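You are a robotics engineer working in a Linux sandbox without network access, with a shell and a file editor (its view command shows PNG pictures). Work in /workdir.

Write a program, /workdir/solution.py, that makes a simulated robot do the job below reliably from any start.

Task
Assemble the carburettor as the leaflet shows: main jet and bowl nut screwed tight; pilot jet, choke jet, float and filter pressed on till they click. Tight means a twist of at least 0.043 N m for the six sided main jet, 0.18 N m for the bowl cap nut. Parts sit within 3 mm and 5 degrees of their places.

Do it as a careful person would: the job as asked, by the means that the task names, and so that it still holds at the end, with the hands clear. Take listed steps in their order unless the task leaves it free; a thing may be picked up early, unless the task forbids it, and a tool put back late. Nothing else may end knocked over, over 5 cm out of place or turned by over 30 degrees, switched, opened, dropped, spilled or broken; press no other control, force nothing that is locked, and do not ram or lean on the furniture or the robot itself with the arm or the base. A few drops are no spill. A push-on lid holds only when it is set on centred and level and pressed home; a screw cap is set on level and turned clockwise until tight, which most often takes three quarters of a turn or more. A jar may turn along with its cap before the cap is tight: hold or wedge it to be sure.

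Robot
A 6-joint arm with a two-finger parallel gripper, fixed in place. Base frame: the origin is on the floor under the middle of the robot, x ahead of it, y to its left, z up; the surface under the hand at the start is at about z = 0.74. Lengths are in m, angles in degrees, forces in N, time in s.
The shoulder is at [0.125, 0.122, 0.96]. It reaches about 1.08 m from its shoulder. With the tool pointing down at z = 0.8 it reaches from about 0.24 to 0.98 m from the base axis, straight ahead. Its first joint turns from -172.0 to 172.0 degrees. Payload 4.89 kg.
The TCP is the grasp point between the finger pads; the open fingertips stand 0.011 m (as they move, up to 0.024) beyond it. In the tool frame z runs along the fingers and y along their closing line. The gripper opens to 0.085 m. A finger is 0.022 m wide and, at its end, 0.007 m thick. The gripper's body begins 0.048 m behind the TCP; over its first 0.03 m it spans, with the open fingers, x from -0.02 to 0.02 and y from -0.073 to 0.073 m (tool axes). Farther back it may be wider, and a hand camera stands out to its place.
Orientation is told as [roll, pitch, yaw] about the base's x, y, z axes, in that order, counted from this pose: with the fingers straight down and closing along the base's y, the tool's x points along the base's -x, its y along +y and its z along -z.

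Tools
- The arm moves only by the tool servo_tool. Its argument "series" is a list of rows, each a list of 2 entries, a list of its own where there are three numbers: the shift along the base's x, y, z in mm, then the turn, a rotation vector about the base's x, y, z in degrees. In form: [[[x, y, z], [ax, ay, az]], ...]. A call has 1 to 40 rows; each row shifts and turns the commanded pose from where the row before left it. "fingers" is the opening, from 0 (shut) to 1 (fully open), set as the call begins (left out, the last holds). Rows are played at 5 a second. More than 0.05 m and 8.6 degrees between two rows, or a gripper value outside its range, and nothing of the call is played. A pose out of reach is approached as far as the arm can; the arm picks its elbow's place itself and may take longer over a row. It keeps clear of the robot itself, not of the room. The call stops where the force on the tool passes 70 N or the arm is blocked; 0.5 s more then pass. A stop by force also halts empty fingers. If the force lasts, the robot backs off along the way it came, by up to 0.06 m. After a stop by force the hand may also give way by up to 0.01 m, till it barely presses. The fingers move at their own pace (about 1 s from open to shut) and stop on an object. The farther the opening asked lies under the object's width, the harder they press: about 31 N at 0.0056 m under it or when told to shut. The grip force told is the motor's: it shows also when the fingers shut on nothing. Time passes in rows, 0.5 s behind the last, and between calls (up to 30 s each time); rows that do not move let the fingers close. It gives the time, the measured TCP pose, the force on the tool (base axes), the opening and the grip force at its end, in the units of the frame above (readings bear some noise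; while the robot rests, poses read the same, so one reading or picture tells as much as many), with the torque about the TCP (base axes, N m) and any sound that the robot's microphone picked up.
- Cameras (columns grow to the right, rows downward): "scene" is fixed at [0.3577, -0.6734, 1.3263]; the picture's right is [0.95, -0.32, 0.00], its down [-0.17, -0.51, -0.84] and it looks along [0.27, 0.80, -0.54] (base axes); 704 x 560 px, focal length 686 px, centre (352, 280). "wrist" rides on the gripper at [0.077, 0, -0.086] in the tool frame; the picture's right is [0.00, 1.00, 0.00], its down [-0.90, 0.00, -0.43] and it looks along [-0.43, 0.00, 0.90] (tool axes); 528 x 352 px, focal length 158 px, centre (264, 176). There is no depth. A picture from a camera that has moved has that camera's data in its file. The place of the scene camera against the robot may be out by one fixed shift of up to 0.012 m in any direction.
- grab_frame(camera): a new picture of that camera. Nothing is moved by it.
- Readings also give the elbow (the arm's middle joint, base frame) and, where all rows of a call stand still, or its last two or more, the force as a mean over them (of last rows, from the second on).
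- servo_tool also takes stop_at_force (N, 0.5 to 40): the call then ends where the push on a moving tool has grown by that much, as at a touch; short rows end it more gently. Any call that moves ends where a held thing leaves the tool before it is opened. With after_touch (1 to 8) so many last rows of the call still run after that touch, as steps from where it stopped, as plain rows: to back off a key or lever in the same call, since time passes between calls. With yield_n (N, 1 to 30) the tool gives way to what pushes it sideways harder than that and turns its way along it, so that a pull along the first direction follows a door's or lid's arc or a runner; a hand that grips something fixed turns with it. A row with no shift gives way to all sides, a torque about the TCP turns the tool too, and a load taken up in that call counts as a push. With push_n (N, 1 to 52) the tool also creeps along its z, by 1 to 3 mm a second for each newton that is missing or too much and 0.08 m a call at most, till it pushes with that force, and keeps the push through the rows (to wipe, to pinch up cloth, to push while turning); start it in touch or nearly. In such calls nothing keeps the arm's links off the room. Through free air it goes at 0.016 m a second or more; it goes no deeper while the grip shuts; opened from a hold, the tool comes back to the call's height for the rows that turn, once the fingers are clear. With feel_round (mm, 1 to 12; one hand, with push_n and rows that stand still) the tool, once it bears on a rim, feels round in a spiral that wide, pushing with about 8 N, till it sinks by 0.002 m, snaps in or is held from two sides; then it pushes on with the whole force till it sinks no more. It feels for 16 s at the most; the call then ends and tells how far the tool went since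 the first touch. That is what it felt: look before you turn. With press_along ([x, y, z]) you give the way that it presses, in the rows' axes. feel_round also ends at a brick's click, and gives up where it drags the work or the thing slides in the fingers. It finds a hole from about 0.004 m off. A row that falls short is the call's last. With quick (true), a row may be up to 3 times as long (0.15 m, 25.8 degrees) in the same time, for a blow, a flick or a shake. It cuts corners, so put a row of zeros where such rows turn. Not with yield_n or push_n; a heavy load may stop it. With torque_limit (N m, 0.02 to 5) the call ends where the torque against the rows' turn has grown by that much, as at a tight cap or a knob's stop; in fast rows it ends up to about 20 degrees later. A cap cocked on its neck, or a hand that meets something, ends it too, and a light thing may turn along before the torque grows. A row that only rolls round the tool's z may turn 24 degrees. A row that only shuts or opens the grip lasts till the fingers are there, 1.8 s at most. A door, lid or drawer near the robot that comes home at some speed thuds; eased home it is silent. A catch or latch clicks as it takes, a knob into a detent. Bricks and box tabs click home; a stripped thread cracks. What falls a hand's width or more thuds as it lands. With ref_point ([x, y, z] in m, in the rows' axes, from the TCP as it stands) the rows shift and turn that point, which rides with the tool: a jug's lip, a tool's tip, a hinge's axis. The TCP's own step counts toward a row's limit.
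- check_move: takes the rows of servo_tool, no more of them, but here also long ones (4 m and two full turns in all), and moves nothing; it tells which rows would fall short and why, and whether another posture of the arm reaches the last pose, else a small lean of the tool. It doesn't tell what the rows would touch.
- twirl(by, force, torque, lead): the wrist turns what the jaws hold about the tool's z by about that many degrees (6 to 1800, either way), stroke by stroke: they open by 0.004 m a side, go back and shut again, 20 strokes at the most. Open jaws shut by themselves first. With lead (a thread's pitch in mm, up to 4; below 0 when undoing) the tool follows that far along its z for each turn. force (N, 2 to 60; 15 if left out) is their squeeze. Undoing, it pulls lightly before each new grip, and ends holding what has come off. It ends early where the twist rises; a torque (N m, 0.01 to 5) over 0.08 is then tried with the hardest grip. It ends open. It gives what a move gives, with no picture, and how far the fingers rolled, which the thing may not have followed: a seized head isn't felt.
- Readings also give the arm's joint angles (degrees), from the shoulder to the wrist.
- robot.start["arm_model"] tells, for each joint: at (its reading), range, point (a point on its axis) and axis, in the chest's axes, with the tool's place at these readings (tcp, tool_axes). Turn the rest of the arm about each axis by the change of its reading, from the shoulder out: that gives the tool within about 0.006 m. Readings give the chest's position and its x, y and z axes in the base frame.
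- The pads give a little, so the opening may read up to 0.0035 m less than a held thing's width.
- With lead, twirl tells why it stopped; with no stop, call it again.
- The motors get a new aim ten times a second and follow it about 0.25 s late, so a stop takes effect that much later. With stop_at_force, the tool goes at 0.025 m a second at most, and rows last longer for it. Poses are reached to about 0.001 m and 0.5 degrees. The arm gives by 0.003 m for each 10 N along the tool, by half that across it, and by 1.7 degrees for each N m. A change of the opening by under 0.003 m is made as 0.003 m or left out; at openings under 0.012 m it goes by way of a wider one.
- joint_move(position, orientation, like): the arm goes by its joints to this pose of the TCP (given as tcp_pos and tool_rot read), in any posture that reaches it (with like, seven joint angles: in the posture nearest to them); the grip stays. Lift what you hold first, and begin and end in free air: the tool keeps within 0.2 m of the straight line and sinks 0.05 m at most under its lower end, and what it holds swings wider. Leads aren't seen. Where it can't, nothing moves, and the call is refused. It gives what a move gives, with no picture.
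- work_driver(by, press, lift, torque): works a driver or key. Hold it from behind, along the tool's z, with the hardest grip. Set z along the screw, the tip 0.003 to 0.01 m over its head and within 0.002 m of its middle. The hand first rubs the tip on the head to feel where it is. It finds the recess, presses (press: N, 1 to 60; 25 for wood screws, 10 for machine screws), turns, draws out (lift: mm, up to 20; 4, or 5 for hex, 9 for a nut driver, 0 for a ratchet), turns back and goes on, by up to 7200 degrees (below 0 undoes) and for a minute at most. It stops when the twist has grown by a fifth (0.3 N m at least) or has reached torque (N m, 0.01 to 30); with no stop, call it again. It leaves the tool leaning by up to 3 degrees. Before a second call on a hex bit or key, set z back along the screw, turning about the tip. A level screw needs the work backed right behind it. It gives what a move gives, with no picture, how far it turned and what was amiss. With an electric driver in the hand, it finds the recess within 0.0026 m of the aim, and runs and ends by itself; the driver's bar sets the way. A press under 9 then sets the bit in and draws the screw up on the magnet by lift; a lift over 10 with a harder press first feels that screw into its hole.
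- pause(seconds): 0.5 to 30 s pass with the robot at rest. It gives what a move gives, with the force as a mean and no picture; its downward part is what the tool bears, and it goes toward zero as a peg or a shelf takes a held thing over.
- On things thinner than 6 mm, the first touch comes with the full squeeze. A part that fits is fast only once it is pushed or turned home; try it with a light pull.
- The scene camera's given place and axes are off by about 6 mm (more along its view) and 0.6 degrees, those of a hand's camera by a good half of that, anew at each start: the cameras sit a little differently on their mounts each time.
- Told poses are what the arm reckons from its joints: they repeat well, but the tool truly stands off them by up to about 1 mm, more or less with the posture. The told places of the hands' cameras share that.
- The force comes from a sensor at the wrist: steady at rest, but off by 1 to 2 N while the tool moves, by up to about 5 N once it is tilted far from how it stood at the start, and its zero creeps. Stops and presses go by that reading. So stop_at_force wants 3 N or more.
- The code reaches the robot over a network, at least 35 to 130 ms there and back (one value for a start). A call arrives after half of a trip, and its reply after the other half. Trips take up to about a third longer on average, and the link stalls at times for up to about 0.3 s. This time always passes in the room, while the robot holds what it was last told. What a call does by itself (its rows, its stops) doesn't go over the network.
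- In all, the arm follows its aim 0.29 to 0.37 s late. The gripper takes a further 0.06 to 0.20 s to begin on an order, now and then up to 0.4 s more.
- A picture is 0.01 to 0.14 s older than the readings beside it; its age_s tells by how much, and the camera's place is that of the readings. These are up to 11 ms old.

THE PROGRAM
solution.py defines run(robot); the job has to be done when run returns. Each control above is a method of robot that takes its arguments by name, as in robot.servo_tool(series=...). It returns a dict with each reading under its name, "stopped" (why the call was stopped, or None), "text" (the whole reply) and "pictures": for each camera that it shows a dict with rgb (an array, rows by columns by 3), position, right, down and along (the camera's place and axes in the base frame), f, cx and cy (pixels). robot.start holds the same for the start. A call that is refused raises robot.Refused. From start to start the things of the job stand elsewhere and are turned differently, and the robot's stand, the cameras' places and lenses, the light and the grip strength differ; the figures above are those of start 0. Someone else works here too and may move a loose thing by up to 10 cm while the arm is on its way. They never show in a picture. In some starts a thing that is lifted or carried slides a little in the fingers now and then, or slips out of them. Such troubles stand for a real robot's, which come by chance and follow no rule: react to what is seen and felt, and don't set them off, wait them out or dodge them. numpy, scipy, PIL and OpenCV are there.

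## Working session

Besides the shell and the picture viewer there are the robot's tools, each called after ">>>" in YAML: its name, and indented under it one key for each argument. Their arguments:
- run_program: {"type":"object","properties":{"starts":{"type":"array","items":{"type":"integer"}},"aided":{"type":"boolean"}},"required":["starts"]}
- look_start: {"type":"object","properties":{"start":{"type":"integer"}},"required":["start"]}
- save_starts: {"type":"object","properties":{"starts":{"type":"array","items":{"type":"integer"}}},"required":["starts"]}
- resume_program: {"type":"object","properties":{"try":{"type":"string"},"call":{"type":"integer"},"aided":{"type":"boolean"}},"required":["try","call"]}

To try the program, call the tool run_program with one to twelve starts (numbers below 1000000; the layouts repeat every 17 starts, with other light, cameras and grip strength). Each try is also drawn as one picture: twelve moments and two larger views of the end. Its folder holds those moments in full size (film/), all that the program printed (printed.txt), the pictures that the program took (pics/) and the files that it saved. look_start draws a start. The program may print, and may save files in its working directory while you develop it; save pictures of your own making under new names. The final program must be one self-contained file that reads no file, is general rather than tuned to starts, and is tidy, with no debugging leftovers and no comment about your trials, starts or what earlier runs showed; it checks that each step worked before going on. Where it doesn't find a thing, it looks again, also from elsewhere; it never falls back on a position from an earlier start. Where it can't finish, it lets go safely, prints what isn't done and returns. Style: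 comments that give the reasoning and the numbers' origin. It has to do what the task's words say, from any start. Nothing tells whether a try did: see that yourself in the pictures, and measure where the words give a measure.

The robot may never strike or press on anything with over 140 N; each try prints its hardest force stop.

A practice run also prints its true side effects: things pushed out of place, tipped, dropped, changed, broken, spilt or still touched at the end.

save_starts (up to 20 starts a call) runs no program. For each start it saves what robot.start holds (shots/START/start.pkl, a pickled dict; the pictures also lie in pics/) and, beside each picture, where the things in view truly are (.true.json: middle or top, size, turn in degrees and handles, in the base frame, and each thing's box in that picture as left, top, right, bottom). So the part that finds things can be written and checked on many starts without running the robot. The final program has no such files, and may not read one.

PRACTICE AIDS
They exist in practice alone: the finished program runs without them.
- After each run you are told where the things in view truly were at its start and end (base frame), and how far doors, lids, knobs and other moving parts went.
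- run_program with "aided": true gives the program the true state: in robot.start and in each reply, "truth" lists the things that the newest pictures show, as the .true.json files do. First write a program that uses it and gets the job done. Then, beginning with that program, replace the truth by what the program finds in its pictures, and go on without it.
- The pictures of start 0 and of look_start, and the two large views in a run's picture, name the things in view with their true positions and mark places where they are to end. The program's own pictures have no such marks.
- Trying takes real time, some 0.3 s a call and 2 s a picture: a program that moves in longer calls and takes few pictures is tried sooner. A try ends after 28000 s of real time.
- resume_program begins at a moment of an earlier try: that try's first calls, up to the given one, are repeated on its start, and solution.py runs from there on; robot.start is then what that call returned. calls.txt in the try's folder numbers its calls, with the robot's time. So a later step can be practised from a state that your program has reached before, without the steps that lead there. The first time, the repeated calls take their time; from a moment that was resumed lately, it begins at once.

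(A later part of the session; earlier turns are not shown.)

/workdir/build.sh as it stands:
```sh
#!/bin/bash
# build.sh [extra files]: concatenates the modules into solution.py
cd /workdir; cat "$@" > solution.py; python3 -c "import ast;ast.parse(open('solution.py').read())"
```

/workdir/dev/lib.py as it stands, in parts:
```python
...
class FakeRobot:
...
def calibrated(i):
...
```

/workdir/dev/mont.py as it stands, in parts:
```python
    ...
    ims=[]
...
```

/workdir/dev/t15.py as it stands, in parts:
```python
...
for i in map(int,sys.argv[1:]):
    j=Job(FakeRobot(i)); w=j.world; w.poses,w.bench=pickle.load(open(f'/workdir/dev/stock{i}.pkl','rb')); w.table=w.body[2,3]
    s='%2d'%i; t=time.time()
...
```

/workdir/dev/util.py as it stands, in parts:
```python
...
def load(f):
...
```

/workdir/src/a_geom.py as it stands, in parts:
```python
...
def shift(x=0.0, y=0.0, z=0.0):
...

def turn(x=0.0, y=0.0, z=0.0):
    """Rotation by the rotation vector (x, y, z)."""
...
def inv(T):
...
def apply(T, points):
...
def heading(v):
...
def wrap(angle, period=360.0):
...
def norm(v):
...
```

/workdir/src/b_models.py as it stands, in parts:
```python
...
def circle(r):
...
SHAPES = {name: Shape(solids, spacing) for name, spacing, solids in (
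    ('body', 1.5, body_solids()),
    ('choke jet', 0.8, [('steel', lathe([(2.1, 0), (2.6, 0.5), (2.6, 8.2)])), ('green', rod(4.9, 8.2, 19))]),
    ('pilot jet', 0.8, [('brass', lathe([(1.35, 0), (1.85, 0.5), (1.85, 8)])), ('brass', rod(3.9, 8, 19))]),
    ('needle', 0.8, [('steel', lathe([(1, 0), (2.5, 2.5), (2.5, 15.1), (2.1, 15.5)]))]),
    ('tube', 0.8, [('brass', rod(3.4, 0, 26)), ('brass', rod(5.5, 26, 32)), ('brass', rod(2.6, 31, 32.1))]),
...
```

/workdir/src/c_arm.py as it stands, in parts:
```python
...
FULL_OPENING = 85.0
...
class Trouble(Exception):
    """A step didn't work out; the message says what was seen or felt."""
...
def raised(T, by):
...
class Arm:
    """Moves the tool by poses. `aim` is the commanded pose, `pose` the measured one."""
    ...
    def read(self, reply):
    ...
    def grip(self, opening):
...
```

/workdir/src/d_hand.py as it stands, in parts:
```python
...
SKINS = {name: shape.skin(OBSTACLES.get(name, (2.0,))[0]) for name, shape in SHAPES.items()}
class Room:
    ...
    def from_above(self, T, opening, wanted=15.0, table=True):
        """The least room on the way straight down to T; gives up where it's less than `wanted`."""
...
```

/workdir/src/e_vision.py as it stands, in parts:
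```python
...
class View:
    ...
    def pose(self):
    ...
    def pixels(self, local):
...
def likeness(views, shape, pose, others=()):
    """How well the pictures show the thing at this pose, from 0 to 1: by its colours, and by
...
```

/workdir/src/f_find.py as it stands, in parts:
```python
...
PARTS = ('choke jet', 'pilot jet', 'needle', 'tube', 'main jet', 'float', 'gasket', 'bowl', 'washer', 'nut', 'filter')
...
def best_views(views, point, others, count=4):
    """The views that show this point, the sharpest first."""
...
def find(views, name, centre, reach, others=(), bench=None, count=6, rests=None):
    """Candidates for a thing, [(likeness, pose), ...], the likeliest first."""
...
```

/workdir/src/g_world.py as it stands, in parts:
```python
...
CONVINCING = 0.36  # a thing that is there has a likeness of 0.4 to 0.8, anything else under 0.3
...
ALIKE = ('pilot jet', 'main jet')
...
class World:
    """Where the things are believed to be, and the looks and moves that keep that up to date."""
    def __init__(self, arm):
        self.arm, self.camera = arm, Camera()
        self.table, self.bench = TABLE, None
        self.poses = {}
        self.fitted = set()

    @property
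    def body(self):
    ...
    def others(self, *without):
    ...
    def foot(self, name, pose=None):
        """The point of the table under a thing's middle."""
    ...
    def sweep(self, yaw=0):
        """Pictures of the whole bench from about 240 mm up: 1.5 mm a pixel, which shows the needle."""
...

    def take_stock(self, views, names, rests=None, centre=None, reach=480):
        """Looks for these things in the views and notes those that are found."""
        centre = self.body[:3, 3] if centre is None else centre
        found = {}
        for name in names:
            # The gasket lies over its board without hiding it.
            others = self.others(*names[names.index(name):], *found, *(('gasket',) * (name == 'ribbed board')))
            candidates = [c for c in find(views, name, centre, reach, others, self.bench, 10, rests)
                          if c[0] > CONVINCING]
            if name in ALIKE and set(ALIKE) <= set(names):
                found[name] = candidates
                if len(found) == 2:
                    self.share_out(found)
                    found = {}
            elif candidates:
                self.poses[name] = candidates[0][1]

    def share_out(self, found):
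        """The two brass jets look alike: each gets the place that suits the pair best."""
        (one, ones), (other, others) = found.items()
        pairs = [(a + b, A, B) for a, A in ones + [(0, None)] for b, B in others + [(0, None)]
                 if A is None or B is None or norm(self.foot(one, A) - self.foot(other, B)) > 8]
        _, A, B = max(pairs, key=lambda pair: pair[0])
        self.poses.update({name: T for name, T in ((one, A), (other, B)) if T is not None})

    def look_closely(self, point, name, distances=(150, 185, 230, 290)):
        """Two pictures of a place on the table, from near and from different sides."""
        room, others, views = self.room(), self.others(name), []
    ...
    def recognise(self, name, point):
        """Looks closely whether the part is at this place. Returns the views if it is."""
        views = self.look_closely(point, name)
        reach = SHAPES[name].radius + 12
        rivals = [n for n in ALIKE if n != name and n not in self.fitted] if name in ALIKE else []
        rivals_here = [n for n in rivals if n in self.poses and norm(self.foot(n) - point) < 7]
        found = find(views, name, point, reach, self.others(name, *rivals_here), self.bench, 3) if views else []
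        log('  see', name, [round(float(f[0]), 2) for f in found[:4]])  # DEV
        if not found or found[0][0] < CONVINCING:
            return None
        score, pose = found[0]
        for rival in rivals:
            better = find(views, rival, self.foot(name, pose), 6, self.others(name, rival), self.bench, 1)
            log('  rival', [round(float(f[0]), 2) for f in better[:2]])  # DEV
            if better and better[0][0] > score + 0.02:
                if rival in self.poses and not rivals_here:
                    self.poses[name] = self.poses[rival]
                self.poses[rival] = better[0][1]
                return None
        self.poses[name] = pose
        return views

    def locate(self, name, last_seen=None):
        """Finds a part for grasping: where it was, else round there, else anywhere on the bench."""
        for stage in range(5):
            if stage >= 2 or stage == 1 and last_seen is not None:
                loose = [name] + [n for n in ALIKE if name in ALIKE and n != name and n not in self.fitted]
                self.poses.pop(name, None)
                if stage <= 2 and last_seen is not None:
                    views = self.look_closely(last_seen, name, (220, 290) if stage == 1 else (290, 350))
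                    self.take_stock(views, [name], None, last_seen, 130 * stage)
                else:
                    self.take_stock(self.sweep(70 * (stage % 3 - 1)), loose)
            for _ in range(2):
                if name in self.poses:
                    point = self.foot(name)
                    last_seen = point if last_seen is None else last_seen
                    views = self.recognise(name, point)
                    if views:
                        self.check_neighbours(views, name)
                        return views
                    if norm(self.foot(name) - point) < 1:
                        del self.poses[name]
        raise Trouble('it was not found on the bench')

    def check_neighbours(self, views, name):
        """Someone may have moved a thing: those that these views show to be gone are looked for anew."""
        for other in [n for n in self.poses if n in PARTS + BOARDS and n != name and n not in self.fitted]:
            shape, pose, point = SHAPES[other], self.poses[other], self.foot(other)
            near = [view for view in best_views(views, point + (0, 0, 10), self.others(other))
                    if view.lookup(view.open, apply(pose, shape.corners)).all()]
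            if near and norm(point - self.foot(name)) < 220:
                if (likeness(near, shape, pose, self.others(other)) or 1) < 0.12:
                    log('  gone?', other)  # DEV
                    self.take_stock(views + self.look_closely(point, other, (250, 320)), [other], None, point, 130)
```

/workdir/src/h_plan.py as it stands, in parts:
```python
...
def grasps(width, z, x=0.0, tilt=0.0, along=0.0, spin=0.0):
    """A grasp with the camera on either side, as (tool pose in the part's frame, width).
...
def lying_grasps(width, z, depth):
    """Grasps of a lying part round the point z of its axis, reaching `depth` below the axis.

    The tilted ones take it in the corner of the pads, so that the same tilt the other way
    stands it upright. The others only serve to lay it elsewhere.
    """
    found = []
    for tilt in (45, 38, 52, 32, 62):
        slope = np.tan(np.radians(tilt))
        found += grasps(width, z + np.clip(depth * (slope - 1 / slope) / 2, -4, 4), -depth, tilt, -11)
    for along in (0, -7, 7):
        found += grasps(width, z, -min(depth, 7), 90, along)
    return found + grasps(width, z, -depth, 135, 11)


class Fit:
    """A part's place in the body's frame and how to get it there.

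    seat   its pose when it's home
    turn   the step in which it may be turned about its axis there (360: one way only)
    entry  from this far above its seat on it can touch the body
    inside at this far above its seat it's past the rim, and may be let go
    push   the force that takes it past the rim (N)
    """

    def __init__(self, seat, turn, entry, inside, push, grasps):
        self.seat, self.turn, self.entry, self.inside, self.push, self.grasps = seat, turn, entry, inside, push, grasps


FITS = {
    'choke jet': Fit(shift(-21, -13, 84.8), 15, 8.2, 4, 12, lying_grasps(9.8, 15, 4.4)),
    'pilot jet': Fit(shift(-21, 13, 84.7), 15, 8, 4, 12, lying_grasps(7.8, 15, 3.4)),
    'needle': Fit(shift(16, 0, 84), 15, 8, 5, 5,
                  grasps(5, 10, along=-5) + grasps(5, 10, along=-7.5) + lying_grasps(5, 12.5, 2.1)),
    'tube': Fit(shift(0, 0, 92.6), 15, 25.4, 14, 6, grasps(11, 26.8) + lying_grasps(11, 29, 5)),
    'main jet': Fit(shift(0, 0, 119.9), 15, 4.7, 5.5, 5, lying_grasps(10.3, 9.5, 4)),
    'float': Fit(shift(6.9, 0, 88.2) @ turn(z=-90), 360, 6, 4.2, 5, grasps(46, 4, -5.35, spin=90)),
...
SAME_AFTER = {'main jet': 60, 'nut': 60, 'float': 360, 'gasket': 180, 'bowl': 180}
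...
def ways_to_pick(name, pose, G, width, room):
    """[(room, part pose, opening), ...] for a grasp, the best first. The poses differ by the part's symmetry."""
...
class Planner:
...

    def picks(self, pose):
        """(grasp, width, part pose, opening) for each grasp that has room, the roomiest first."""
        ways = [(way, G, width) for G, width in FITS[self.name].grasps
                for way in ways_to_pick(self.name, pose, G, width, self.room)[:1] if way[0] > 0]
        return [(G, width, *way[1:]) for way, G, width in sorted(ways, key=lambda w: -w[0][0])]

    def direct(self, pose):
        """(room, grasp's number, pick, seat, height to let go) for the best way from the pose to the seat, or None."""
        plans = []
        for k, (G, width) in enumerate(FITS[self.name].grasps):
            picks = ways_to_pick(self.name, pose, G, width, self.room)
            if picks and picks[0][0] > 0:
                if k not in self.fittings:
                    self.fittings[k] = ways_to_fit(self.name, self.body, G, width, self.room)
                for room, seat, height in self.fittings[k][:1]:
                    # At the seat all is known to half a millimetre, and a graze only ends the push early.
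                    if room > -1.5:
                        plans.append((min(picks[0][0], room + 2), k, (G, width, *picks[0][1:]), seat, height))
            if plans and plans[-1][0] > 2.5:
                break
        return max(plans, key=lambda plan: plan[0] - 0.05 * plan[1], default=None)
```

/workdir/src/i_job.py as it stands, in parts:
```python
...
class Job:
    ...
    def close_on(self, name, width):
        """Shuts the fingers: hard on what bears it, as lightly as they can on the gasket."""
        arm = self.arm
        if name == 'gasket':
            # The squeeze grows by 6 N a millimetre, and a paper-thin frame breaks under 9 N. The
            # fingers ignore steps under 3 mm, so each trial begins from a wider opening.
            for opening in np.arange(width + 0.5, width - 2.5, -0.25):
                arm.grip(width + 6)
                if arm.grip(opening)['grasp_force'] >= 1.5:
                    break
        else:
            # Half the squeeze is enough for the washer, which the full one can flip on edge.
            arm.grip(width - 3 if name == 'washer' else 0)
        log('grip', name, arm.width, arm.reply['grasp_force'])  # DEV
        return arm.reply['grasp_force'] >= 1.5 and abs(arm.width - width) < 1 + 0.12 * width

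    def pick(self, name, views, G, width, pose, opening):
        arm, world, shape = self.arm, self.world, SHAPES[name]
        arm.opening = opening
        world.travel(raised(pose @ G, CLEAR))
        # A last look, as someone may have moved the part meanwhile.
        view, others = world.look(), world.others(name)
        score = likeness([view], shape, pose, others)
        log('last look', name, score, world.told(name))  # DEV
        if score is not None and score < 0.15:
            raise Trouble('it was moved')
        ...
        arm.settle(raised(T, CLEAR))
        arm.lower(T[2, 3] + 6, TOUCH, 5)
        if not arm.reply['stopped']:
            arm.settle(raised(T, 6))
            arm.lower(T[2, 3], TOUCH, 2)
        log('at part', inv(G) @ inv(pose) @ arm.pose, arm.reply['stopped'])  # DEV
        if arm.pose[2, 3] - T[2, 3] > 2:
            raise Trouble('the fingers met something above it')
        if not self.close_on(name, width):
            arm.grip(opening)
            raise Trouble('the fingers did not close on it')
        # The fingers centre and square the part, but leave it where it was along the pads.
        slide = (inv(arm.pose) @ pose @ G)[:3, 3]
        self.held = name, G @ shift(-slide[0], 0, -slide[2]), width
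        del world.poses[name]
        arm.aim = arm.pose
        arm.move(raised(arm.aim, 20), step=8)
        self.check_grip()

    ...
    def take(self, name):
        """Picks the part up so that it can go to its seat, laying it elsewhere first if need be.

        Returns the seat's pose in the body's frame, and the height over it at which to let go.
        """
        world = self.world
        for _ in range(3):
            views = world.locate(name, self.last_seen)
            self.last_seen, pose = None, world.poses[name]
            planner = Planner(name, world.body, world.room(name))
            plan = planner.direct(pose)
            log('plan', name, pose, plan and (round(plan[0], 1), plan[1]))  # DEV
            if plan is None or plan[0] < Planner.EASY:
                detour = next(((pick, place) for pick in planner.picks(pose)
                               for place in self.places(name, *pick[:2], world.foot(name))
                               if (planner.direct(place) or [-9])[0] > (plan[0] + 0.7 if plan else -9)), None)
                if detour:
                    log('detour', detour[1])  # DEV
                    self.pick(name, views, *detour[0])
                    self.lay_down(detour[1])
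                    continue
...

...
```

```bash
cd /workdir && python3 - <<'EOF'
p='src/h_plan.py'; s=open(p).read()
s=s.replace("plans.append((min(picks[0][0], room + 2), k,","plans.append((min(picks[0][0], room + 3), k,").replace("plans[-1][0] > 2.5","plans[-1][0] > 3")
open(p,'w').write(s)
EOF
cat > dev/t16.py <<'EOF'
from lib import *
def log(*a): pass
ims=[]
for i,name in ((3,'filter'),(5,'main jet'),(10,'pilot jet')):
    j=Job(FakeRobot(i)); w=j.world; w.poses,w.bench=pickle.load(open(f'/workdir/dev/stock{i}.pkl','rb')); w.table=w.body[2,3]
    for n in PARTS[:PARTS.index(name)]: w.poses[n]=w.body@FITS[n].seat
    L=inv(w.body)@w.poses[name]; print(i,name,apply(L,SHAPES[name].middle),heading(L[:3,2]),'leaflet',(inv(w.body)@w.poses['leaflet'])[:3,3],'body',w.body[:3,3])
    room=w.room(name)
    print([round(ways_to_pick(name,w.poses[name],G,wd,room)[0][0],1) for G,wd in FITS[name].grasps])
    im=np.full((400,400,3),255,np.uint8)
    for n,T in w.poses.items():
        P=apply(inv(w.body)@T,SKINS[n]); P=P[np.argsort(P[:,2])]
        for p in P: cv2.circle(im,(int(200-p[1]*1.2),int(200-p[0]*1.2)),1,(0,0,255) if n==name else (int(min(255,p[2]*2)),120,0),-1)
    ims.append(im)
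cv2.imwrite('/workdir/v/plan.png',np.hstack(ims))
EOF
cd dev && python3 t16.py
```

```text
3 filter [ -60.79 -258.57   10.59] 80.08925345588044 leaflet [152. -85.   0.] body [699.96 -40.04 740.44]
[np.float64(-1.6), np.float64(-1.7), np.float64(-20.9), np.float64(-21.1), np.float64(-1.7), np.float64(-1.8), np.float64(-44.5), np.float64(-44.6), np.float64(-1.6), np.float64(-1.7), np.float64(-0.5), np.float64(-0.7), np.float64(-0.9), np.float64(-1.0), np.float64(-0.5), np.float64(-0.7), np.float64(-0.7), np.float64(-5.7)]
5 main jet [-78.71 307.6    4.56] 44.881981438459 leaflet [173.  47.   0.] body [649.81 -40.18 740.22]
[np.float64(-3.9), np.float64(-3.4), np.float64(-99.5), np.float64(-3.4), np.float64(-3.9), np.float64(-3.4), np.float64(-99.5), np.float64(-3.4), np.float64(-3.8), np.float64(-3.4), np.float64(-4.9), np.float64(-4.5), np.float64(-4.9), np.float64(-4.5), np.float64(-4.9), np.float64(-4.5), np.float64(-3.8), np.float64(-3.5)]
10 pilot jet [-76.86  19.18   4.05] 73.62077754116447 leaflet [176.  92.   0.] body [650.97 -89.53 741.35]
[np.float64(-18.1), np.float64(-18.0), np.float64(-13.5), np.float64(-13.4), np.float64(-17.8), np.float64(-17.8), np.float64(-18.0), np.float64(-10.3), np.float64(-13.8), np.float64(-13.8), np.float64(-19.7), np.float64(-19.7), np.float64(-18.7), np.float64(-18.7), np.float64(-19.7), np.float64(-19.7), np.float64(-6.9), np.float64(-7.1)]
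```

View /workdir/v/plan.png

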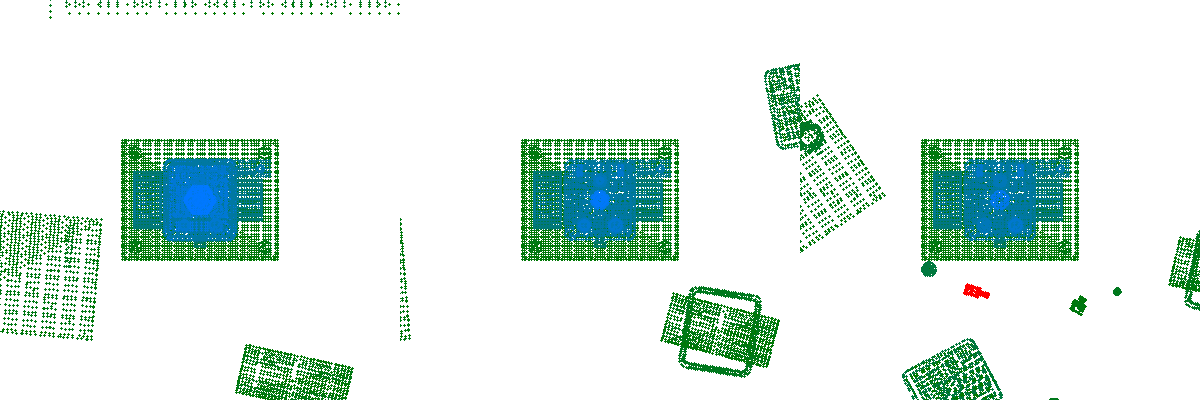

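```bash
cd /workdir/dev && sed -i 's/P=apply(inv(w.body)@T,SKINS\[n\]);/P=apply(inv(w.body)@T,SKINS[n])-apply(L,SHAPES[name].middle)*(1,1,0);/; s/\*1\.2/*1.6/g; /print(\[round/d' t16.py && python3 t16.py >/dev/null && python3 - <<'EOF'
import sys; sys.path.insert(0,'/workdir/dev')
from lib import *
ims=[cv2.imread('/workdir/v/plan.png')]
row=[]
for i,name in ((3,'filter'),(5,'main jet'),(10,'pilot jet')):
    V,B,th=calibrated(i); P,_=pickle.load(open(f'/workdir/dev/stock{i}.pkl','rb')); c=apply(P[name],SHAPES[name].middle)
    v=best_views(V['low'],c,[])[0]; uv=v.pixels(apply(inv(v.pose),c)).astype(int)
    im=cv2.getRectSubPix(v.rgb[:,:,::-1].copy(),(130,100),tuple(map(float,uv))); row.append(cv2.resize(im,(400,308),interpolation=cv2.INTER_CUBIC))
cv2.imwrite('/workdir/v/plan.png',np.vstack([ims[0],np.hstack(row)]))
EOF
```

```text
(no output)
```

View /workdir/v/plan.png

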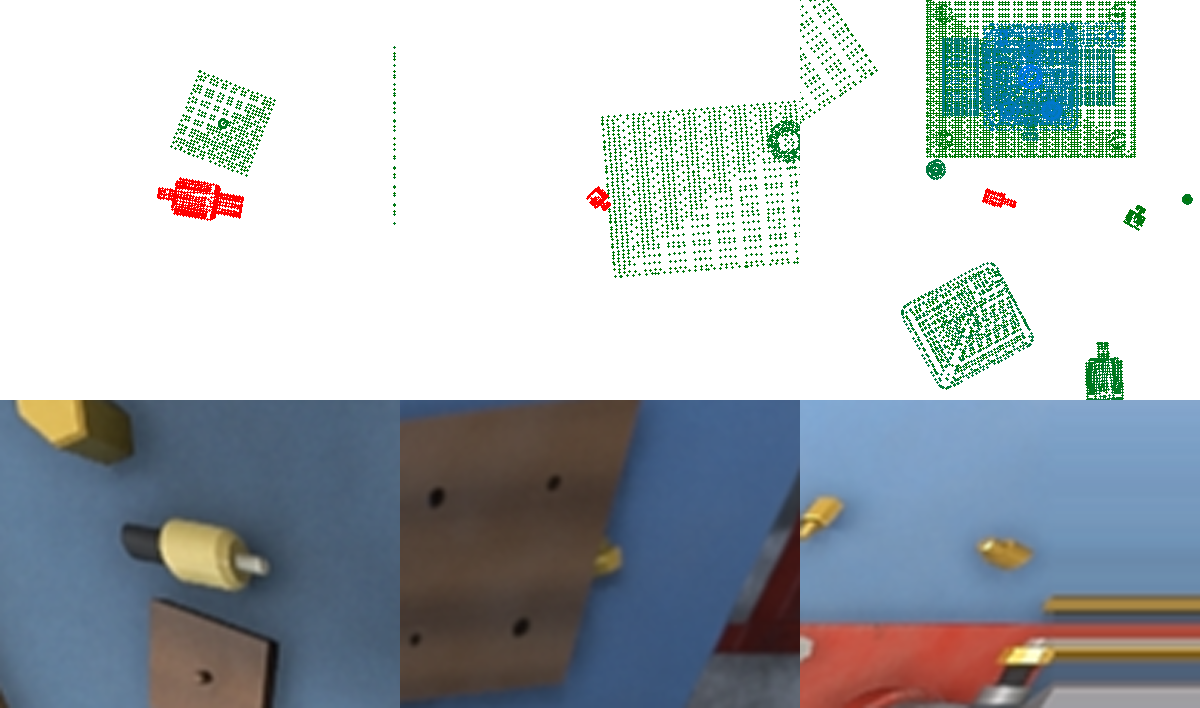

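```bash
cd /workdir && python3 - <<'EOF'
p='src/h_plan.py'; s=open(p).read()
s=s.replace('''    for along in (0, -7, 7):
        found += grasps(width, z, -min(depth, 7), 90, along)
    return found + grasps(width, z, -depth, 135, 11)
''','''    return found
''').replace('''    The tilted ones take it in the corner of the pads, so that the same tilt the other way
    stands it upright. The others only serve to lay it elsewhere.
''','''    They take it in the corner of the pads, with the hand tilted, so that the same tilt the
    other way stands it upright.
''')
s=s.replace('''class Fit:''','''def pinches(name, pose):
    """Grasps from all sides that only serve to lay a part elsewhere, as (drawback, grasp, width).

    Pinched askew, the part turns in the fingers, so grasps square to it have the least drawback.
    """
    skin = apply(pose, SKINS[name])
    middle, low = apply(pose, SHAPES[name].middle), skin[:, 2].min()
    lying = abs(pose[2, 2]) < 0.5
    axis = heading(pose[:3, 2] if lying else pose[:3, 0])
    for yaw in range(0, 360, 15):
        frame = shift(*middle[:2], low) @ turn(z=axis + yaw)
        x, y, z = apply(inv(frame), skin).T
        askew = abs(wrap(yaw, 90)) / 45 + 0.3 * (abs(wrap(yaw, 180)) > 45) if lying or name in SAME_AFTER else 0
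        for along in np.array([0, -0.5, 0.5, -1, 1]) * (7 + 0.3 * x.max()):
            covered = y[np.abs(x - along) < 11]
            width, tips = np.ptp(covered), 0.6 + 0.2 * max(z.max() - 10, 0)
            for tilt in (0, -25, 25) if width < FULL_OPENING - 10 else ():
                lowest = tips + 11 * abs(np.sin(np.radians(tilt)))
                G = inv(pose) @ frame @ shift(along, covered.min() + width / 2, lowest) @ grasps(width, 0, tilt=tilt)[0][0]
                if not tilt or along * tilt <= 0 and abs(along) > 3:
                    yield askew + 0.06 * abs(along) + 0.01 * abs(tilt), G, width


class Fit:''')
old=s[s.index("    def picks(self, pose):"):s.index("    def direct(self, pose):")]
s=s.replace(old,'''    def picks(self, pose):
        """The best few ways to pick the part up, each as (grasp, width, part pose, opening)."""
        ways = [(min(least, 2.5), G, width, P, opening) for G, width in FITS[self.name].grasps
                for least, P, opening in ways_to_pick(self.name, pose, G, width, self.room)[:1] if least > 0]
        for drawback, G, width in pinches(self.name, pose) if self.name not in ('gasket', 'washer') else ():
            for spare in (10, 6, 4):
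                least = min(self.room.from_above(pose @ G, width + spare, -0.5, table=False), spare / 2 - 0.5)
                if least > -0.5:
                    ways.append((min(least, 2.6) - drawback, G, width, pose, width + spare))
        return [way[1:] for way in sorted(ways, key=lambda way: -way[0])[:5]]

''')
open(p,'w').write(s)
p='src/i_job.py'; s=open(p).read()
s=s.replace("        return arm.reply['grasp_force'] >= 1.5 and abs(arm.width - width) < 1 + 0.12 * width\n","")
s=s.replace("def pick(self, name, views, G, width, pose, opening):\n","def pick(self, name, views, G, width, pose, opening, square=True):\n        \"\"\"With `square`, the part has to be as wide in the fingers as the grasp says.\"\"\"\n")
s=s.replace("        if not self.close_on(name, width):\n","""        self.close_on(name, width)
        if arm.reply['grasp_force'] < 1.5 or arm.width < 3 or square and abs(arm.width - width) > 1 + 0.12 * width:
""")
s=s.replace("G @ shift(-slide[0], 0, -slide[2]), width","G @ shift(-slide[0], 0, -slide[2]), arm.width")
s=s.replace("self.pick(name, views, *detour[0])","self.pick(name, views, *detour[0], square=False)").replace("        for _ in range(3):\n            views = world.locate","        for _ in range(4):\n            views = world.locate")
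open(p,'w').write(s)
EOF
cd dev && (timeout 500 python3 t15.py 0 1 3 5 6 7 8 > /tmp/a.txt 2>&1 & timeout 500 python3 t15.py 10 13 14 15 16 > /tmp/b.txt 2>&1; wait; cat /tmp/a.txt /tmp/b.txt | sed -E 's/ (nee|tub|gas|bow|was|nut):[34]\.[0-9]\/[0-9]//g; s/ nee:2.0\/0//')
cat > t17.py <<'EOF'
from lib import *
def log(*a): pass
for i in (6,14):
    V,B,th=calibrated(i); a=Arm(FakeRobot(i)); w=World(a); w.poses,w.bench=pickle.load(open(f'/workdir/dev/stock{i}.pkl','rb')); views=V['low']+V['over'][:1]+V['cal']
    for n in ('needle','ribbed board'):
        F=find(views,n,B[:3,3],480,w.others(n,*(('gasket',)*(n=='ribbed board'))),w.bench,10,1)
        print(i,n,'true',apply(inv(B),np.array(th[n]['centre'])*1000).round(),[(round(float(s),2),apply(inv(B),T[:3,3])[:2].round().tolist()) for s,T in F[:5]])
    G=w.poses['gasket']; print('board at gasket',likeness(best_views(views,G[:3,3],[]),SHAPES['ribbed board'],raised(G,-14)))
EOF
python3 t17.py
```

```text
 0 cho:->4.4 pil:4.0/5 mai:3.6/0 flo:4.1/0 fil:->4.4 51s
 1 cho:->4.3 pil:->3.1 mai:3.3/1 flo:->4.2 fil:4.3/1 38s
 3 cho:4.5/9 pil:4.1/1 mai:->3.4 flo:4.0/0 fil:->4.4 41s
 5 cho:3.3/0 pil:4.1/0 mai:->3.4 flo:4.5/0 fil:4.5/1 18s
 6 cho:4.1/0 pil:->4.1 mai:3.3/0 flo:4.4/0 fil:->4.4 24s
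 7 cho:2.0/9 pil:1.9/9 nee:1.8/0 mai:->3.3 flo:4.0/0 fil:->4.4 51s
 8 cho:4.5/1 pil:4.2/0 mai:->4.4 flo:4.5/1 fil:->4.4 36s
10 cho:->4.1 pil:->4.5 mai:4.5/0 flo:4.3/0 fil:4.4/5 49s
13 cho:4.2/0 pil:4.1/0 mai:->4.2 flo:4.5/0 fil:->4.3 42s
14 cho:4.5/5 pil:4.4/9 nee:1.2/11 mai:4.1/0 flo:4.2/0 fil:->4.3 17s
15 cho:4.5/1 pil:4.3/3 mai:->4.3 flo:4.1/0 fil:3.4/8 27s
16 cho:4.5/0 pil:->4.4 mai:4.2/5 flo:->4.2 fil:4.1/0 39s
6 needle true [  30. -127.    7.] [(0.59, [29.0, -127.0]), (0.26, [-78.0, -216.0]), (0.24, [-101.0, -144.0]), (0.24, [-101.0, -145.0]), (0.22, [-68.0, -159.0])]
6 ribbed board true [ -92. -188.    6.] [(0.35, [-91.0, -191.0]), (0.12, [-84.0, -204.0])]
board at gasket 0.460990203791984
14 needle true [-153.  -34.    8.] [(0.49, [-59.0, 254.0]), (0.42, [-153.0, -35.0]), (0.25, [-74.0, -191.0]), (0.24, [-112.0, -108.0]), (0.23, [355.0, 306.0])]
14 ribbed board true [ -81. -142.    7.] [(0.3, [-78.0, -137.0]), (0.14, [-87.0, -121.0])]
board at gasket 0.4275214789616853
```

```bash
cd /workdir && python3 - <<'EOF'
p='src/g_world.py'; s=open(p).read()
old=s[s.index("    def take_stock("):s.index("    def share_out(")]
s=s.replace(old,'''    def take_stock(self, views, names, rests=None, centre=None, reach=480):
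        """Looks for these things in the views. Notes the likeliest pose of each, and other leads."""
        centre = self.body[:3, 3] if centre is None else centre
        alike = {}
        for name in names:
            # The gasket lies over its board without hiding it, and tells where that is.
            under_gasket = name == 'ribbed board' and 'gasket' in self.poses
            others = self.others(*names[names.index(name):], *alike, *['gasket'] * under_gasket)
            found = find(views, name, centre, reach, others, self.bench, 10, rests)
            if under_gasket:
                pose = raised(self.poses['gasket'], -14)
                found.insert(0, (likeness(best_views(views, pose[:3, 3], others), SHAPES[name], pose) or 0, pose))
            self.leads[name] = []
            for score, pose in found:
                point = self.foot(name, pose)
                if score > 0.28 and all(norm(point - lead) > 10 for lead in self.leads[name]):
                    self.leads[name].append(point)
            found = [candidate for candidate in found if candidate[0] > CONVINCING]
            if name in ALIKE and set(ALIKE) <= set(names):
                alike[name] = found
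                if len(alike) == 2:
                    self.share_out(alike)
                    alike = {}
            elif found:
                self.poses[name] = found[0][1]

''')
old=s[s.index("    def locate("):s.index("    def check_neighbours(")]
s=s.replace(old,'''    def locate(self, name, last_seen=None):
        """Finds a part for grasping: where it was, else round there, else anywhere on the bench."""
        if last_seen is None and name in self.poses:
            last_seen = self.foot(name)
        for stage in range(6):
            if stage in (1, 2) and last_seen is not None:
                views = self.look_closely(last_seen, name, (220, 290) if stage == 1 else (290, 350))
                self.take_stock(views, [name], None, last_seen, 130 * stage)
            elif stage > 2:
                self.take_stock(self.sweep(70 * (stage - 4)), [name])
            leads = [self.foot(name)] if name in self.poses else []
            leads += [p for p in self.leads.pop(name, [])[:3] if all(norm(p - lead) > 10 for lead in leads)]
            for point in leads:
                self.poses.pop(name, None)
                # Where the fingers have twice shut on nothing, something else looks like it.
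                if sum(norm(point - miss) < 5 for miss in self.misses) < 2:
                    views = self.recognise(name, point)
                    if views:
                        self.check_neighbours(views, name)
                        return views
        raise Trouble('it was not found on the bench')

''')
s=s.replace('''                if rival in self.poses and not rivals_here:
                    self.poses[name] = self.poses[rival]
''','')
s=s.replace("        self.fitted = set()\n","        self.fitted = set()\n        self.leads, self.misses = {}, []\n")
open(p,'w').write(s)
p='src/i_job.py'; s=open(p).read()
s=s.replace("            arm.grip(opening)\n","            world.misses.append(world.foot(name))\n            arm.grip(opening)\n")
open(p,'w').write(s)
EOF
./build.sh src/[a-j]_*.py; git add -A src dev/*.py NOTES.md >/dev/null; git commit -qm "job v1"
```

```text
bash: git: command not found
bash: git: command not found
```

>>> run_program:
  starts: [0,2,4,9]
  aided: true

```text
start 0: the program ran to its end; ended at 1176 s after 653 calls; force stops 0; side effects: none; picture: runs/029_start0/film.png
truly, at the start (base frame, m): float needle middle [0.62, -0.171, 0.748], turned 69.0 degrees; emulsion tube middle [0.758, -0.099, 0.756], turned -44.0 degrees; bowl gasket middle [0.638, -0.254, 0.755], turned -113.0 degrees; drilled float bowl middle [0.547, -0.055, 0.756], turned 2.0 degrees; fibre washer middle [0.637, 0.098, 0.758], turned -92.0 degrees; pilot jet middle [0.654, -0.159, 0.744], turned -40.0 degrees; choke jet middle [0.608, -0.018, 0.745], turned -142.0 degrees; six sided main jet middle [0.716, 0.134, 0.744], turned -11.0 degrees; twin float middle [0.74, 0.241, 0.749], turned 53.0 degrees; bowl cap nut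 middle [0.725, -0.173, 0.751], turned -139.0 degrees; fuel filter middle [0.623, -0.069, 0.751], turned -137.0 degrees; ribbed board middle [0.638, -0.254, 0.747], turned -113.0 degrees; jet block middle [0.614, 0.144, 0.748], turned -92.0 degrees; peg block middle [0.74, -0.31, 0.748], turned -90.0 degrees
truly, at the end (base frame, m): emulsion tube middle [0.7, -0.04, 0.849], turned -38.0 degrees; bowl gasket middle [0.7, -0.04, 0.821], turned -90.0 degrees; drilled float bowl middle [0.7, -0.04, 0.837], turned 91.0 degrees; fibre washer middle [0.637, 0.097, 0.758], turned -93.0 degrees; six sided main jet middle [0.7, -0.04, 0.867], turned -30.0 degrees; bowl cap nut middle [0.768, -0.219, 0.751], turned -146.0 degrees; fuel filter middle [0.623, -0.069, 0.751], turned -137.0 degrees; carburettor leaflet middle [0.904, 0.051, 0.873], turned -91.0 degrees; jet block middle [0.614, 0.144, 0.748], turned -92.0 degrees
float: it did not click
washer: the fingers did not close on it
washer: the fingers did not close on it
washer: it was not found on the bench
washer: it was not found on the bench
washer: it was not found on the bench
washer: it was not found on the bench
washer: it was not found on the bench
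washer: it was not found on the bench
Not fitted: washer, nut, filter

start 2: the program ran to its end; ended at 994 s after 568 calls; force stops 0; side effects: none; picture: runs/029_start2/film.png
truly, at the start (base frame, m): emulsion tube middle [0.799, 0.244, 0.756], turned 70.0 degrees; bowl gasket middle [0.736, -0.092, 0.755], turned -104.0 degrees; drilled float bowl middle [0.572, -0.117, 0.756], turned -155.0 degrees; fibre washer middle [0.677, 0.214, 0.758], turned -99.0 degrees; pilot jet middle [0.855, 0.047, 0.744], turned 98.0 degrees; choke jet middle [0.662, 0.147, 0.745], turned -87.0 degrees; six sided main jet middle [0.658, -0.031, 0.744], turned -72.0 degrees; twin float middle [0.772, 0.373, 0.749], turned 65.0 degrees; bowl cap nut middle [0.646, 0.102, 0.751], turned 28.0 degrees; fuel filter middle [0.834, -0.054, 0.751], turned 135.0 degrees; jet block middle [0.659, 0.262, 0.748], turned -99.0 degrees
truly, at the end (base frame, m): emulsion tube middle [0.75, 0.06, 0.849], turned 67.0 degrees; bowl gasket middle [0.75, 0.06, 0.821], turned -90.0 degrees; drilled float bowl middle [0.75, 0.06, 0.837], turned -90.0 degrees; fibre washer middle [0.677, 0.215, 0.758], turned -101.0 degrees; six sided main jet middle [0.75, 0.06, 0.867], turned -45.0 degrees; bowl cap nut middle [0.646, 0.102, 0.751], turned 28.0 degrees; fuel filter middle [0.834, -0.054, 0.751], turned 135.0 degrees; jet block middle [0.659, 0.262, 0.748], turned -99.0 degrees; carburettor leaflet middle [1.021, 0.082, 0.873], turned -76.0 degrees
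washer: the fingers did not close on it
washer: the fingers did not close on it
washer: it was not found on the bench
washer: it was not found on the bench
washer: it was not found on the bench
washer: it was not found on the bench
washer: it was not found on the bench
washer: it was not found on the bench
Not fitted: washer, nut, filter

start 4: the program ran to its end; ended at 978 s after 561 calls; force stops 0; side effects: none; picture: runs/029_start4/film.png
truly, at the start (base frame, m): emulsion tube middle [0.471, 0.149, 0.756], turned -100.0 degrees; bowl gasket middle [0.557, -0.122, 0.755], turned -62.0 degrees; drilled float bowl middle [0.664, -0.09, 0.756], turned 77.0 degrees; fibre washer middle [0.642, 0.173, 0.758], turned -91.0 degrees; pilot jet middle [0.755, 0.311, 0.744], turned -99.0 degrees; choke jet middle [0.555, 0.1, 0.745], turned 41.0 degrees; six sided main jet middle [0.603, 0.319, 0.744], turned -116.0 degrees; twin float middle [0.717, 0.211, 0.749], turned -35.0 degrees; bowl cap nut middle [0.834, -0.171, 0.751], turned 145.0 degrees; fuel filter middle [0.523, -0.191, 0.751], turned 0.0 degrees; ten amp fuse middle [0.603, -0.34, 0.759], turned -90.0 degrees; thirty amp fuse middle [0.603, -0.37, 0.759], turned -90.0 degrees; ten amp fuse middle [0.603, -0.4, 0.759], turned -90.0 degrees; ribbed board middle [0.557, -0.122, 0.747], turned -62.0 degrees; fifteen amp fuse middle [0.657, -0.34, 0.759], turned -90.0 degrees; slotted block middle [0.63, -0.385, 0.748], turned -90.0 degrees
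truly, at the end (base frame, m): bowl gasket middle [0.65, 0.06, 0.821], turned -90.0 degrees; drilled float bowl middle [0.65, 0.06, 0.837], turned 91.0 degrees; fibre washer middle [0.642, 0.174, 0.758], turned -92.0 degrees; fuel filter middle [0.523, -0.191, 0.751], turned 0.0 degrees; jet block middle [0.618, 0.219, 0.748], turned -91.0 degrees; carburettor leaflet middle [0.922, 0.114, 0.873], turned -92.0 degrees
washer: the fingers did not close on it
washer: the fingers did not close on it
washer: it was not found on the bench
washer: it was not found on the bench
washer: it was not found on the bench
washer: it was not found on the bench
washer: it was not found on the bench
washer: it was not found on the bench
Not fitted: washer, nut, filter

start 9: the program ran to its end; ended at 1027 s after 572 calls; force stops 0; side effects: none; picture: runs/029_start9/film.png
truly, at the start (base frame, m): emulsion tube middle [0.52, -0.043, 0.756], turned 52.0 degrees; bowl gasket middle [0.606, -0.153, 0.755], turned -76.0 degrees; drilled float bowl middle [0.765, -0.163, 0.756], turned 115.0 degrees; fibre washer middle [0.606, 0.037, 0.758], turned -121.0 degrees; pilot jet middle [0.604, 0.208, 0.744], turned -66.0 degrees; choke jet middle [0.699, -0.188, 0.745], turned 61.0 degrees; twin float middle [0.604, 0.272, 0.749], turned 106.0 degrees; bowl cap nut middle [0.535, -0.135, 0.751], turned -116.0 degrees; fuel filter middle [0.69, -0.247, 0.751], turned -152.0 degrees; jet block middle [0.608, 0.088, 0.748], turned -121.0 degrees
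truly, at the end (base frame, m): bowl gasket middle [0.7, -0.04, 0.821], turned -90.0 degrees; drilled float bowl middle [0.7, -0.04, 0.837], turned 90.0 degrees; fibre washer middle [0.606, 0.037, 0.758], turned -122.0 degrees; six sided main jet middle [0.7, -0.04, 0.867], turned 15.0 degrees; bowl cap nut middle [0.535, -0.135, 0.751], turned -116.0 degrees; fuel filter middle [0.69, -0.247, 0.751], turned -152.0 degrees; jet block middle [0.608, 0.088, 0.748], turned -121.0 degrees; carburettor leaflet middle [0.98, 0.015, 0.873], turned -101.0 degrees
washer: the fingers did not close on it
washer: the fingers did not close on it
washer: it was not found on the bench
washer: it was not found on the bench
washer: it was not found on the bench
washer: it was not found on the bench
washer: it was not found on the bench
washer: it was not found on the bench
Not fitted: washer, nut, filter
```

```bash
cd /workdir; cut -c1-170 runs/029_start0/log.txt | sed -n '2,200p' | awk '/washer/{n++} n<14'
```

```text
  78 p17   see choke jet [0.71, 0.56, 0.44]
  78 p17 plan choke jet <600.9,-24.2,745.7|-104.2,-37.7,-104.2> None
  78 p17 detour <570.0,-160.2,745.7|0.0,-90.0,0.0>
 113 p18 last look choke jet 0.76 TRUE -0.2,0.1,-0.7 tilt 90
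 122 p18 at part <0.1,-1.0,1.0|0.3,0.3,0.2> None
 124 p18 grip choke jet 10.10 31.10
 136 p18 laid choke jet 0.01
 144 p20   see choke jet [0.7, 0.53, 0.41]
 144 p20 plan choke jet <570.6,-162.4,745.7|-1.0,-90.0,-1.0> (np.float64(4.4), 0)
 151 p21 last look choke jet 0.74 TRUE -0.1,0.2,-0.7 tilt 90
 156 p21 at part <-0.3,0.1,0.2|-0.0,-0.1,-0.0> None
 158 p21 grip choke jet 10.10 31.10
 166 p22 hover choke jet body <-0.2,-0.3,-0.2|0.0,-0.0,-0.1> hand <-4.6,0.0,0.9|-0.0,8.7,-0.0> 0.46 0.44 TRUE 0.0,2.3,-1.0 tilt 8
 172 p22 offer choke jet 0.0,0.0 <0.4,0.3,2.2|-0.0,-0.1,-0.4> 0.1,-2.7,2.9 None
 183 p22 feel choke jet 1.02  the force on the tool
 186 p22 push 18 -0.48 1
 188 p22 done choke jet 0
 193 p24   see pilot jet [0.71, 0.5]
 193 p24   rival [0.53, 0.52]
 193 p24 plan pilot jet <660.8,-165.7,744.7|-34.9,-85.0,-34.9> (np.float64(4.0), 1)
 206 p25 last look pilot jet 0.66 TRUE -0.0,-0.0,-0.7 tilt 90
 213 p25 at part <0.4,-0.4,0.2|0.5,-0.1,0.0> None
 215 p25 grip pilot jet 8.20 31.30
 224 p26 hover pilot jet body <0.1,-0.0,-0.1|-0.0,-0.0,-0.1> hand <0.6,-0.0,-1.4|0.0,2.9,-0.0> 0.50 0.46 TRUE 0.9,-0.6,-0.1 tilt 1
 228 p26 offer pilot jet 0.0,0.0 <0.2,0.3,0.9|-0.1,0.1,0.0> -0.3,0.6,-0.3 None
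 239 p26 feel pilot jet 0.71  the force on the tool
 242 p26 push 18 -0.29 1
 244 p26 done pilot jet 0
 250 p28   see needle [0.7, 0.38, 0.35, 0.27]
 250 p28   gone? nut
 256 p30 plan needle <620.2,-171.5,740.8|-0.0,-0.0,-1.1> (np.float64(2.0), 0)
 269 p31 last look needle 0.60 TRUE -0.2,0.5,-0.6 tilt 0
 275 p31 at part <-0.0,0.0,-0.8|-0.3,-0.1,0.0> None
 277 p31 grip needle 4.70 28.60
 282 p32 hover needle body <0.6,0.2,-0.1|-0.0,0.0,0.1> hand <0.0,0.0,0.0|0.0,-0.0,-0.0> None None TRUE 0.3,-0.2,-0.3 tilt 1
 285 p32 offer needle 0.0,0.0 <-0.1,-0.2,2.8|0.2,-0.1,-0.1> -1.1,-1.4,-0.4 None
 298 p32 feel needle -0.95  the force on the tool
 300 p32 done needle -0.95
 311 p34   see tube [0.67, 0.27, 0.22, 0.16]
 311 p34 plan tube <758.2,-98.7,740.8|-0.0,0.0,0.6> (np.float64(4.5), 0)
 319 p35 last look tube 0.73 TRUE -0.2,-0.3,-0.9 tilt 0
 325 p35 at part <0.4,0.0,-0.2|-0.2,0.2,0.5> None
 326 p35 grip tube 10.10 31.10
 332 p36 hover tube body <0.0,0.1,-0.1|-0.0,-0.0,0.1> hand <0.1,0.0,0.4|0.0,-1.2,0.0> 0.56 0.57 TRUE -0.2,0.3,-0.3 tilt 0
 337 p36 offer tube 0.0,0.0 <0.4,0.1,0.4|-0.3,-0.2,-0.2> -0.2,-1.0,1.8 None
 348 p36 feel tube -0.27  the force on the tool
 350 p36 done tube -0.27
 356 p38   see main jet [0.66, 0.55, 0.52]
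 356 p38 plan main jet <722.8,133.9,745.3|-4.3,-89.9,-4.3> (np.float64(3.7), 0)
 362 p39 last look main jet 0.59 TRUE -0.5,-0.5,-1.3 tilt 90
 367 p39 at part <-0.3,0.2,-0.2|-0.2,0.1,-0.2> None
 368 p39 grip main jet 10.50 31.20
 376 p40 hover main jet body <0.4,0.1,-0.1|-0.0,0.0,-0.1> hand <2.1,0.0,-0.2|0.0,-6.9,0.0> 0.42 0.47 TRUE -0.5,0.3,0.2 tilt 2
 379 p40 offer main jet 0.0,0.0 <0.4,-0.3,2.5|0.2,0.0,0.2> -0.8,-1.5,0.2  the force on the tool
 421 p40 twirl main jet -0.2,-0.6,2.3 480.00 None
 459 p40 twirl main jet -0.3,-0.5,1.6 480.00 None
 483 p40 twirl main jet -0.5,-0.6,1.6 111.00 the twist at the wrist rose to the torque asked for
 494 p40 twirl main jet -0.6,-0.5,1.6 1.00 the twist at the wrist rose to the torque asked for
 504 p40 feel main jet 0.21  the force on the tool
 505 p40 done main jet 0.21
 511 p42   see float [0.49, 0.27, 0.08]
 511 p42 plan float <740.7,241.3,740.8|-0.0,-0.0,49.0> (np.float64(4.1), 0)
 514 p43 last look float 0.54 TRUE -1.2,0.1,-1.1 tilt 0
 522 p43 at part <0.8,0.3,0.2|0.2,0.2,-0.1> None
 524 p43 grip float 46.40 30.10
 532 p44 hover float body <0.3,0.3,-0.1|-0.0,-0.0,0.1> hand <-0.9,0.0,0.1|0.0,1.2,-0.0> 0.35 0.39 TRUE -0.8,0.1,-0.9 tilt 0
 537 p44 offer float 0.0,0.0 <0.1,0.1,2.8|-0.2,0.1,0.0> 0.6,-0.9,-0.7  the force on the tool
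 540 p44 push 18 -1.91 0
 542 p44 push 26 -3.51 0
 544 p44 SHORT -0.8,0.2,-9.7 -0.1,0.6,-0.1 -2.9,-0.4,21.5 time: 543.6 tcp_pos: [0.7021, -0.0397, 0.8511] tool_rot: [0.
 544 p44 push 34 -3.61 0
 544 p44 TROUBLE float it did not click
 545 p44 SHORT 0.8,-0.3,9.6 0.1,-0.6,-0.1 -0.3,-1.5,-1.2 time: 545.1 tcp_pos: [0.7013, -0.0394, 0.8615] tool_rot: [0.
 555 p44 laid float 0.60
 565 p46   see float [0.52, 0.27, 0.1]
 565 p46 plan float <740.1,101.1,740.8|-0.0,-0.0,-0.2> (np.float64(4.2), 0)
 569 p47 last look float 0.59 TRUE -0.1,-0.4,-1.1 tilt 0
 579 p47 at part <0.6,-0.0,0.6|0.2,0.1,0.2> None
 580 p47 grip float 46.00 30.00
 587 p48 hover float body <0.3,0.3,-0.0|-0.0,0.0,0.1> hand <-0.2,0.0,2.3|0.0,0.2,0.0> 0.31 0.36 TRUE -0.6,-0.2,-3.1 tilt 1
 592 p48 offer float 0.0,0.0 <0.0,-0.1,4.4|0.3,-0.0,-0.1> 0.4,-1.4,0.8  the force on the tool
 598 p48 offer float 1.1,0.0 <0.4,0.5,4.5|0.3,-0.0,-0.1> -0.2,-0.9,0.7  the force on the tool
 603 p48 offer float 0.6,1.0 <-0.1,0.5,4.6|0.1,-0.5,-0.2> -1.2,-3.5,0.2  the force on the tool
 607 p48 offer float -0.5,1.0 <0.1,0.1,4.7|-0.2,0.1,0.4> 0.3,-2.0,0.3  the force on the tool
 612 p48 offer float -1.1,0.0 <0.2,-0.1,6.1|-0.2,0.2,-0.1> 1.2,-1.1,-0.5  the force on the tool
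 618 p48 offer float -0.6,-1.0 <0.7,0.4,4.6|0.2,-0.4,0.4> 0.5,-0.4,0.4  the force on the tool
 622 p48 offer float 0.6,-1.0 <0.8,0.5,4.6|0.1,-0.2,-0.1> -0.4,-0.5,0.7  the force on the tool
 628 p48 offer float 2.2,0.0 <0.0,0.8,5.5|0.1,0.4,-0.2> -3.3,-0.6,0.5  the force on the tool
 633 p48 offer float 1.8,1.3 <-0.1,0.4,6.0|-0.5,-0.1,-0.3> -1.3,-4.4,-0.4  the force on the tool
 637 p48 offer float 0.7,2.1 <-1.6,0.7,4.3|0.1,-0.2,-0.1> 0.1,-1.8,0.5  the force on the tool
 642 p48 offer float -0.7,2.1 <-1.6,0.2,4.2|0.3,-0.1,-0.2> 0.8,-1.2,0.4  the force on the tool
 645 p48 push 18 1.95 1
 653 p50 inspect float 0.40 <-0.1,-0.4,-0.1|-1.1,-0.7,-0.2> TRUE -0.5,-0.6,-0.3 tilt 0
 653 p50 done float 0
 660 p52   see gasket [0.39, 0.31, 0.21, 0.2]
 660 p52 plan gasket <640.5,-253.2,754.8|0.0,0.0,60.6> (np.float64(4.2), 0)
 665 p53 last look gasket 0.37 TRUE -2.5,-0.8,-0.6 tilt 0
 673 p53 at part <0.7,0.2,-0.4|0.1,0.1,-0.1> None
 687 p53 grip gasket 67.90 2.60
 692 p54 hover gasket body <0.2,-0.3,-0.3|-0.0,0.0,-0.1> hand <-0.2,0.0,0.0|-0.0,-0.2,0.0> 0.30 0.32 TRUE -0.1,-0.0,-1.3 tilt 1
 696 p54 offer gasket 0.0,0.0 <-0.3,0.3,-0.1|0.1,-0.1,0.2> -0.1,-1.0,1.0 None
 698 p54 inspect gasket 0 <0.0,0.0,0.0|0.0,0.0,0.0> TRUE -0.3,0.0,6.7 tilt 1
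 698 p54 done gasket inf
 708 p56   see bowl [0.75, 0.46]
 708 p56 plan bowl <547.5,-54.9,740.8|-0.0,-0.0,2.1> (np.float64(4.3), 0)
 712 p57 last look bowl 0.75 TRUE -0.5,-0.1,-0.4 tilt 0
 719 p57 at part <-0.6,0.2,-0.4|-0.1,0.2,-0.2> None
 721 p57 grip bowl 58.10 30.80
 728 p58 hover bowl body <-0.1,-0.0,-0.0|-0.0,-0.0,0.1> hand <-0.1,0.0,0.2|0.0,0.5,-0.0> 0.33 0.37 TRUE -0.2,-0.3,-1.0 tilt 0
 736 p58 offer bowl 0.0,0.0 <-0.2,0.3,0.1|-0.1,-0.0,0.2> 0.3,-0.9,-0.4 None
 739 p58 inspect bowl 0 <0.0,0.0,0.0|0.0,0.0,0.0> TRUE -0.0,-0.3,55.1 tilt 0
 739 p58 done bowl inf
 747 p60   see washer [0.63, 0.31, 0.0]
 747 p60 plan washer <637.5,97.7,757.8|0.0,-0.0,-0.3> (np.float64(4.5), 2)
 754 p61 last look washer 0.64 TRUE -0.5,0.3,-0.8 tilt 0
 760 p61 at part <-0.2,0.1,0.2|0.1,-0.0,-0.1> None
 761 p61 grip washer 21.50 0.00
 762 p61 TROUBLE washer the fingers did not close on it
 769 p63   see washer [0.68, 0.3, 0.0]
 769 p63 plan washer <637.7,96.7,757.8|0.0,-0.0,-0.4> (np.float64(4.5), 2)
 776 p64 last look washer 0.66 TRUE 0.3,0.3,-0.8 tilt 0
 784 p64 at part <-0.2,0.2,0.2|0.1,-0.2,-0.1> None
 786 p64 grip washer 21.50 0.40
 788 p64 TROUBLE washer the fingers did not close on it
 859 p92 TROUBLE washer it was not found on the bench
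 921 p116 TROUBLE washer it was not found on the bench
 984 p140 TROUBLE washer it was not found on the bench
```

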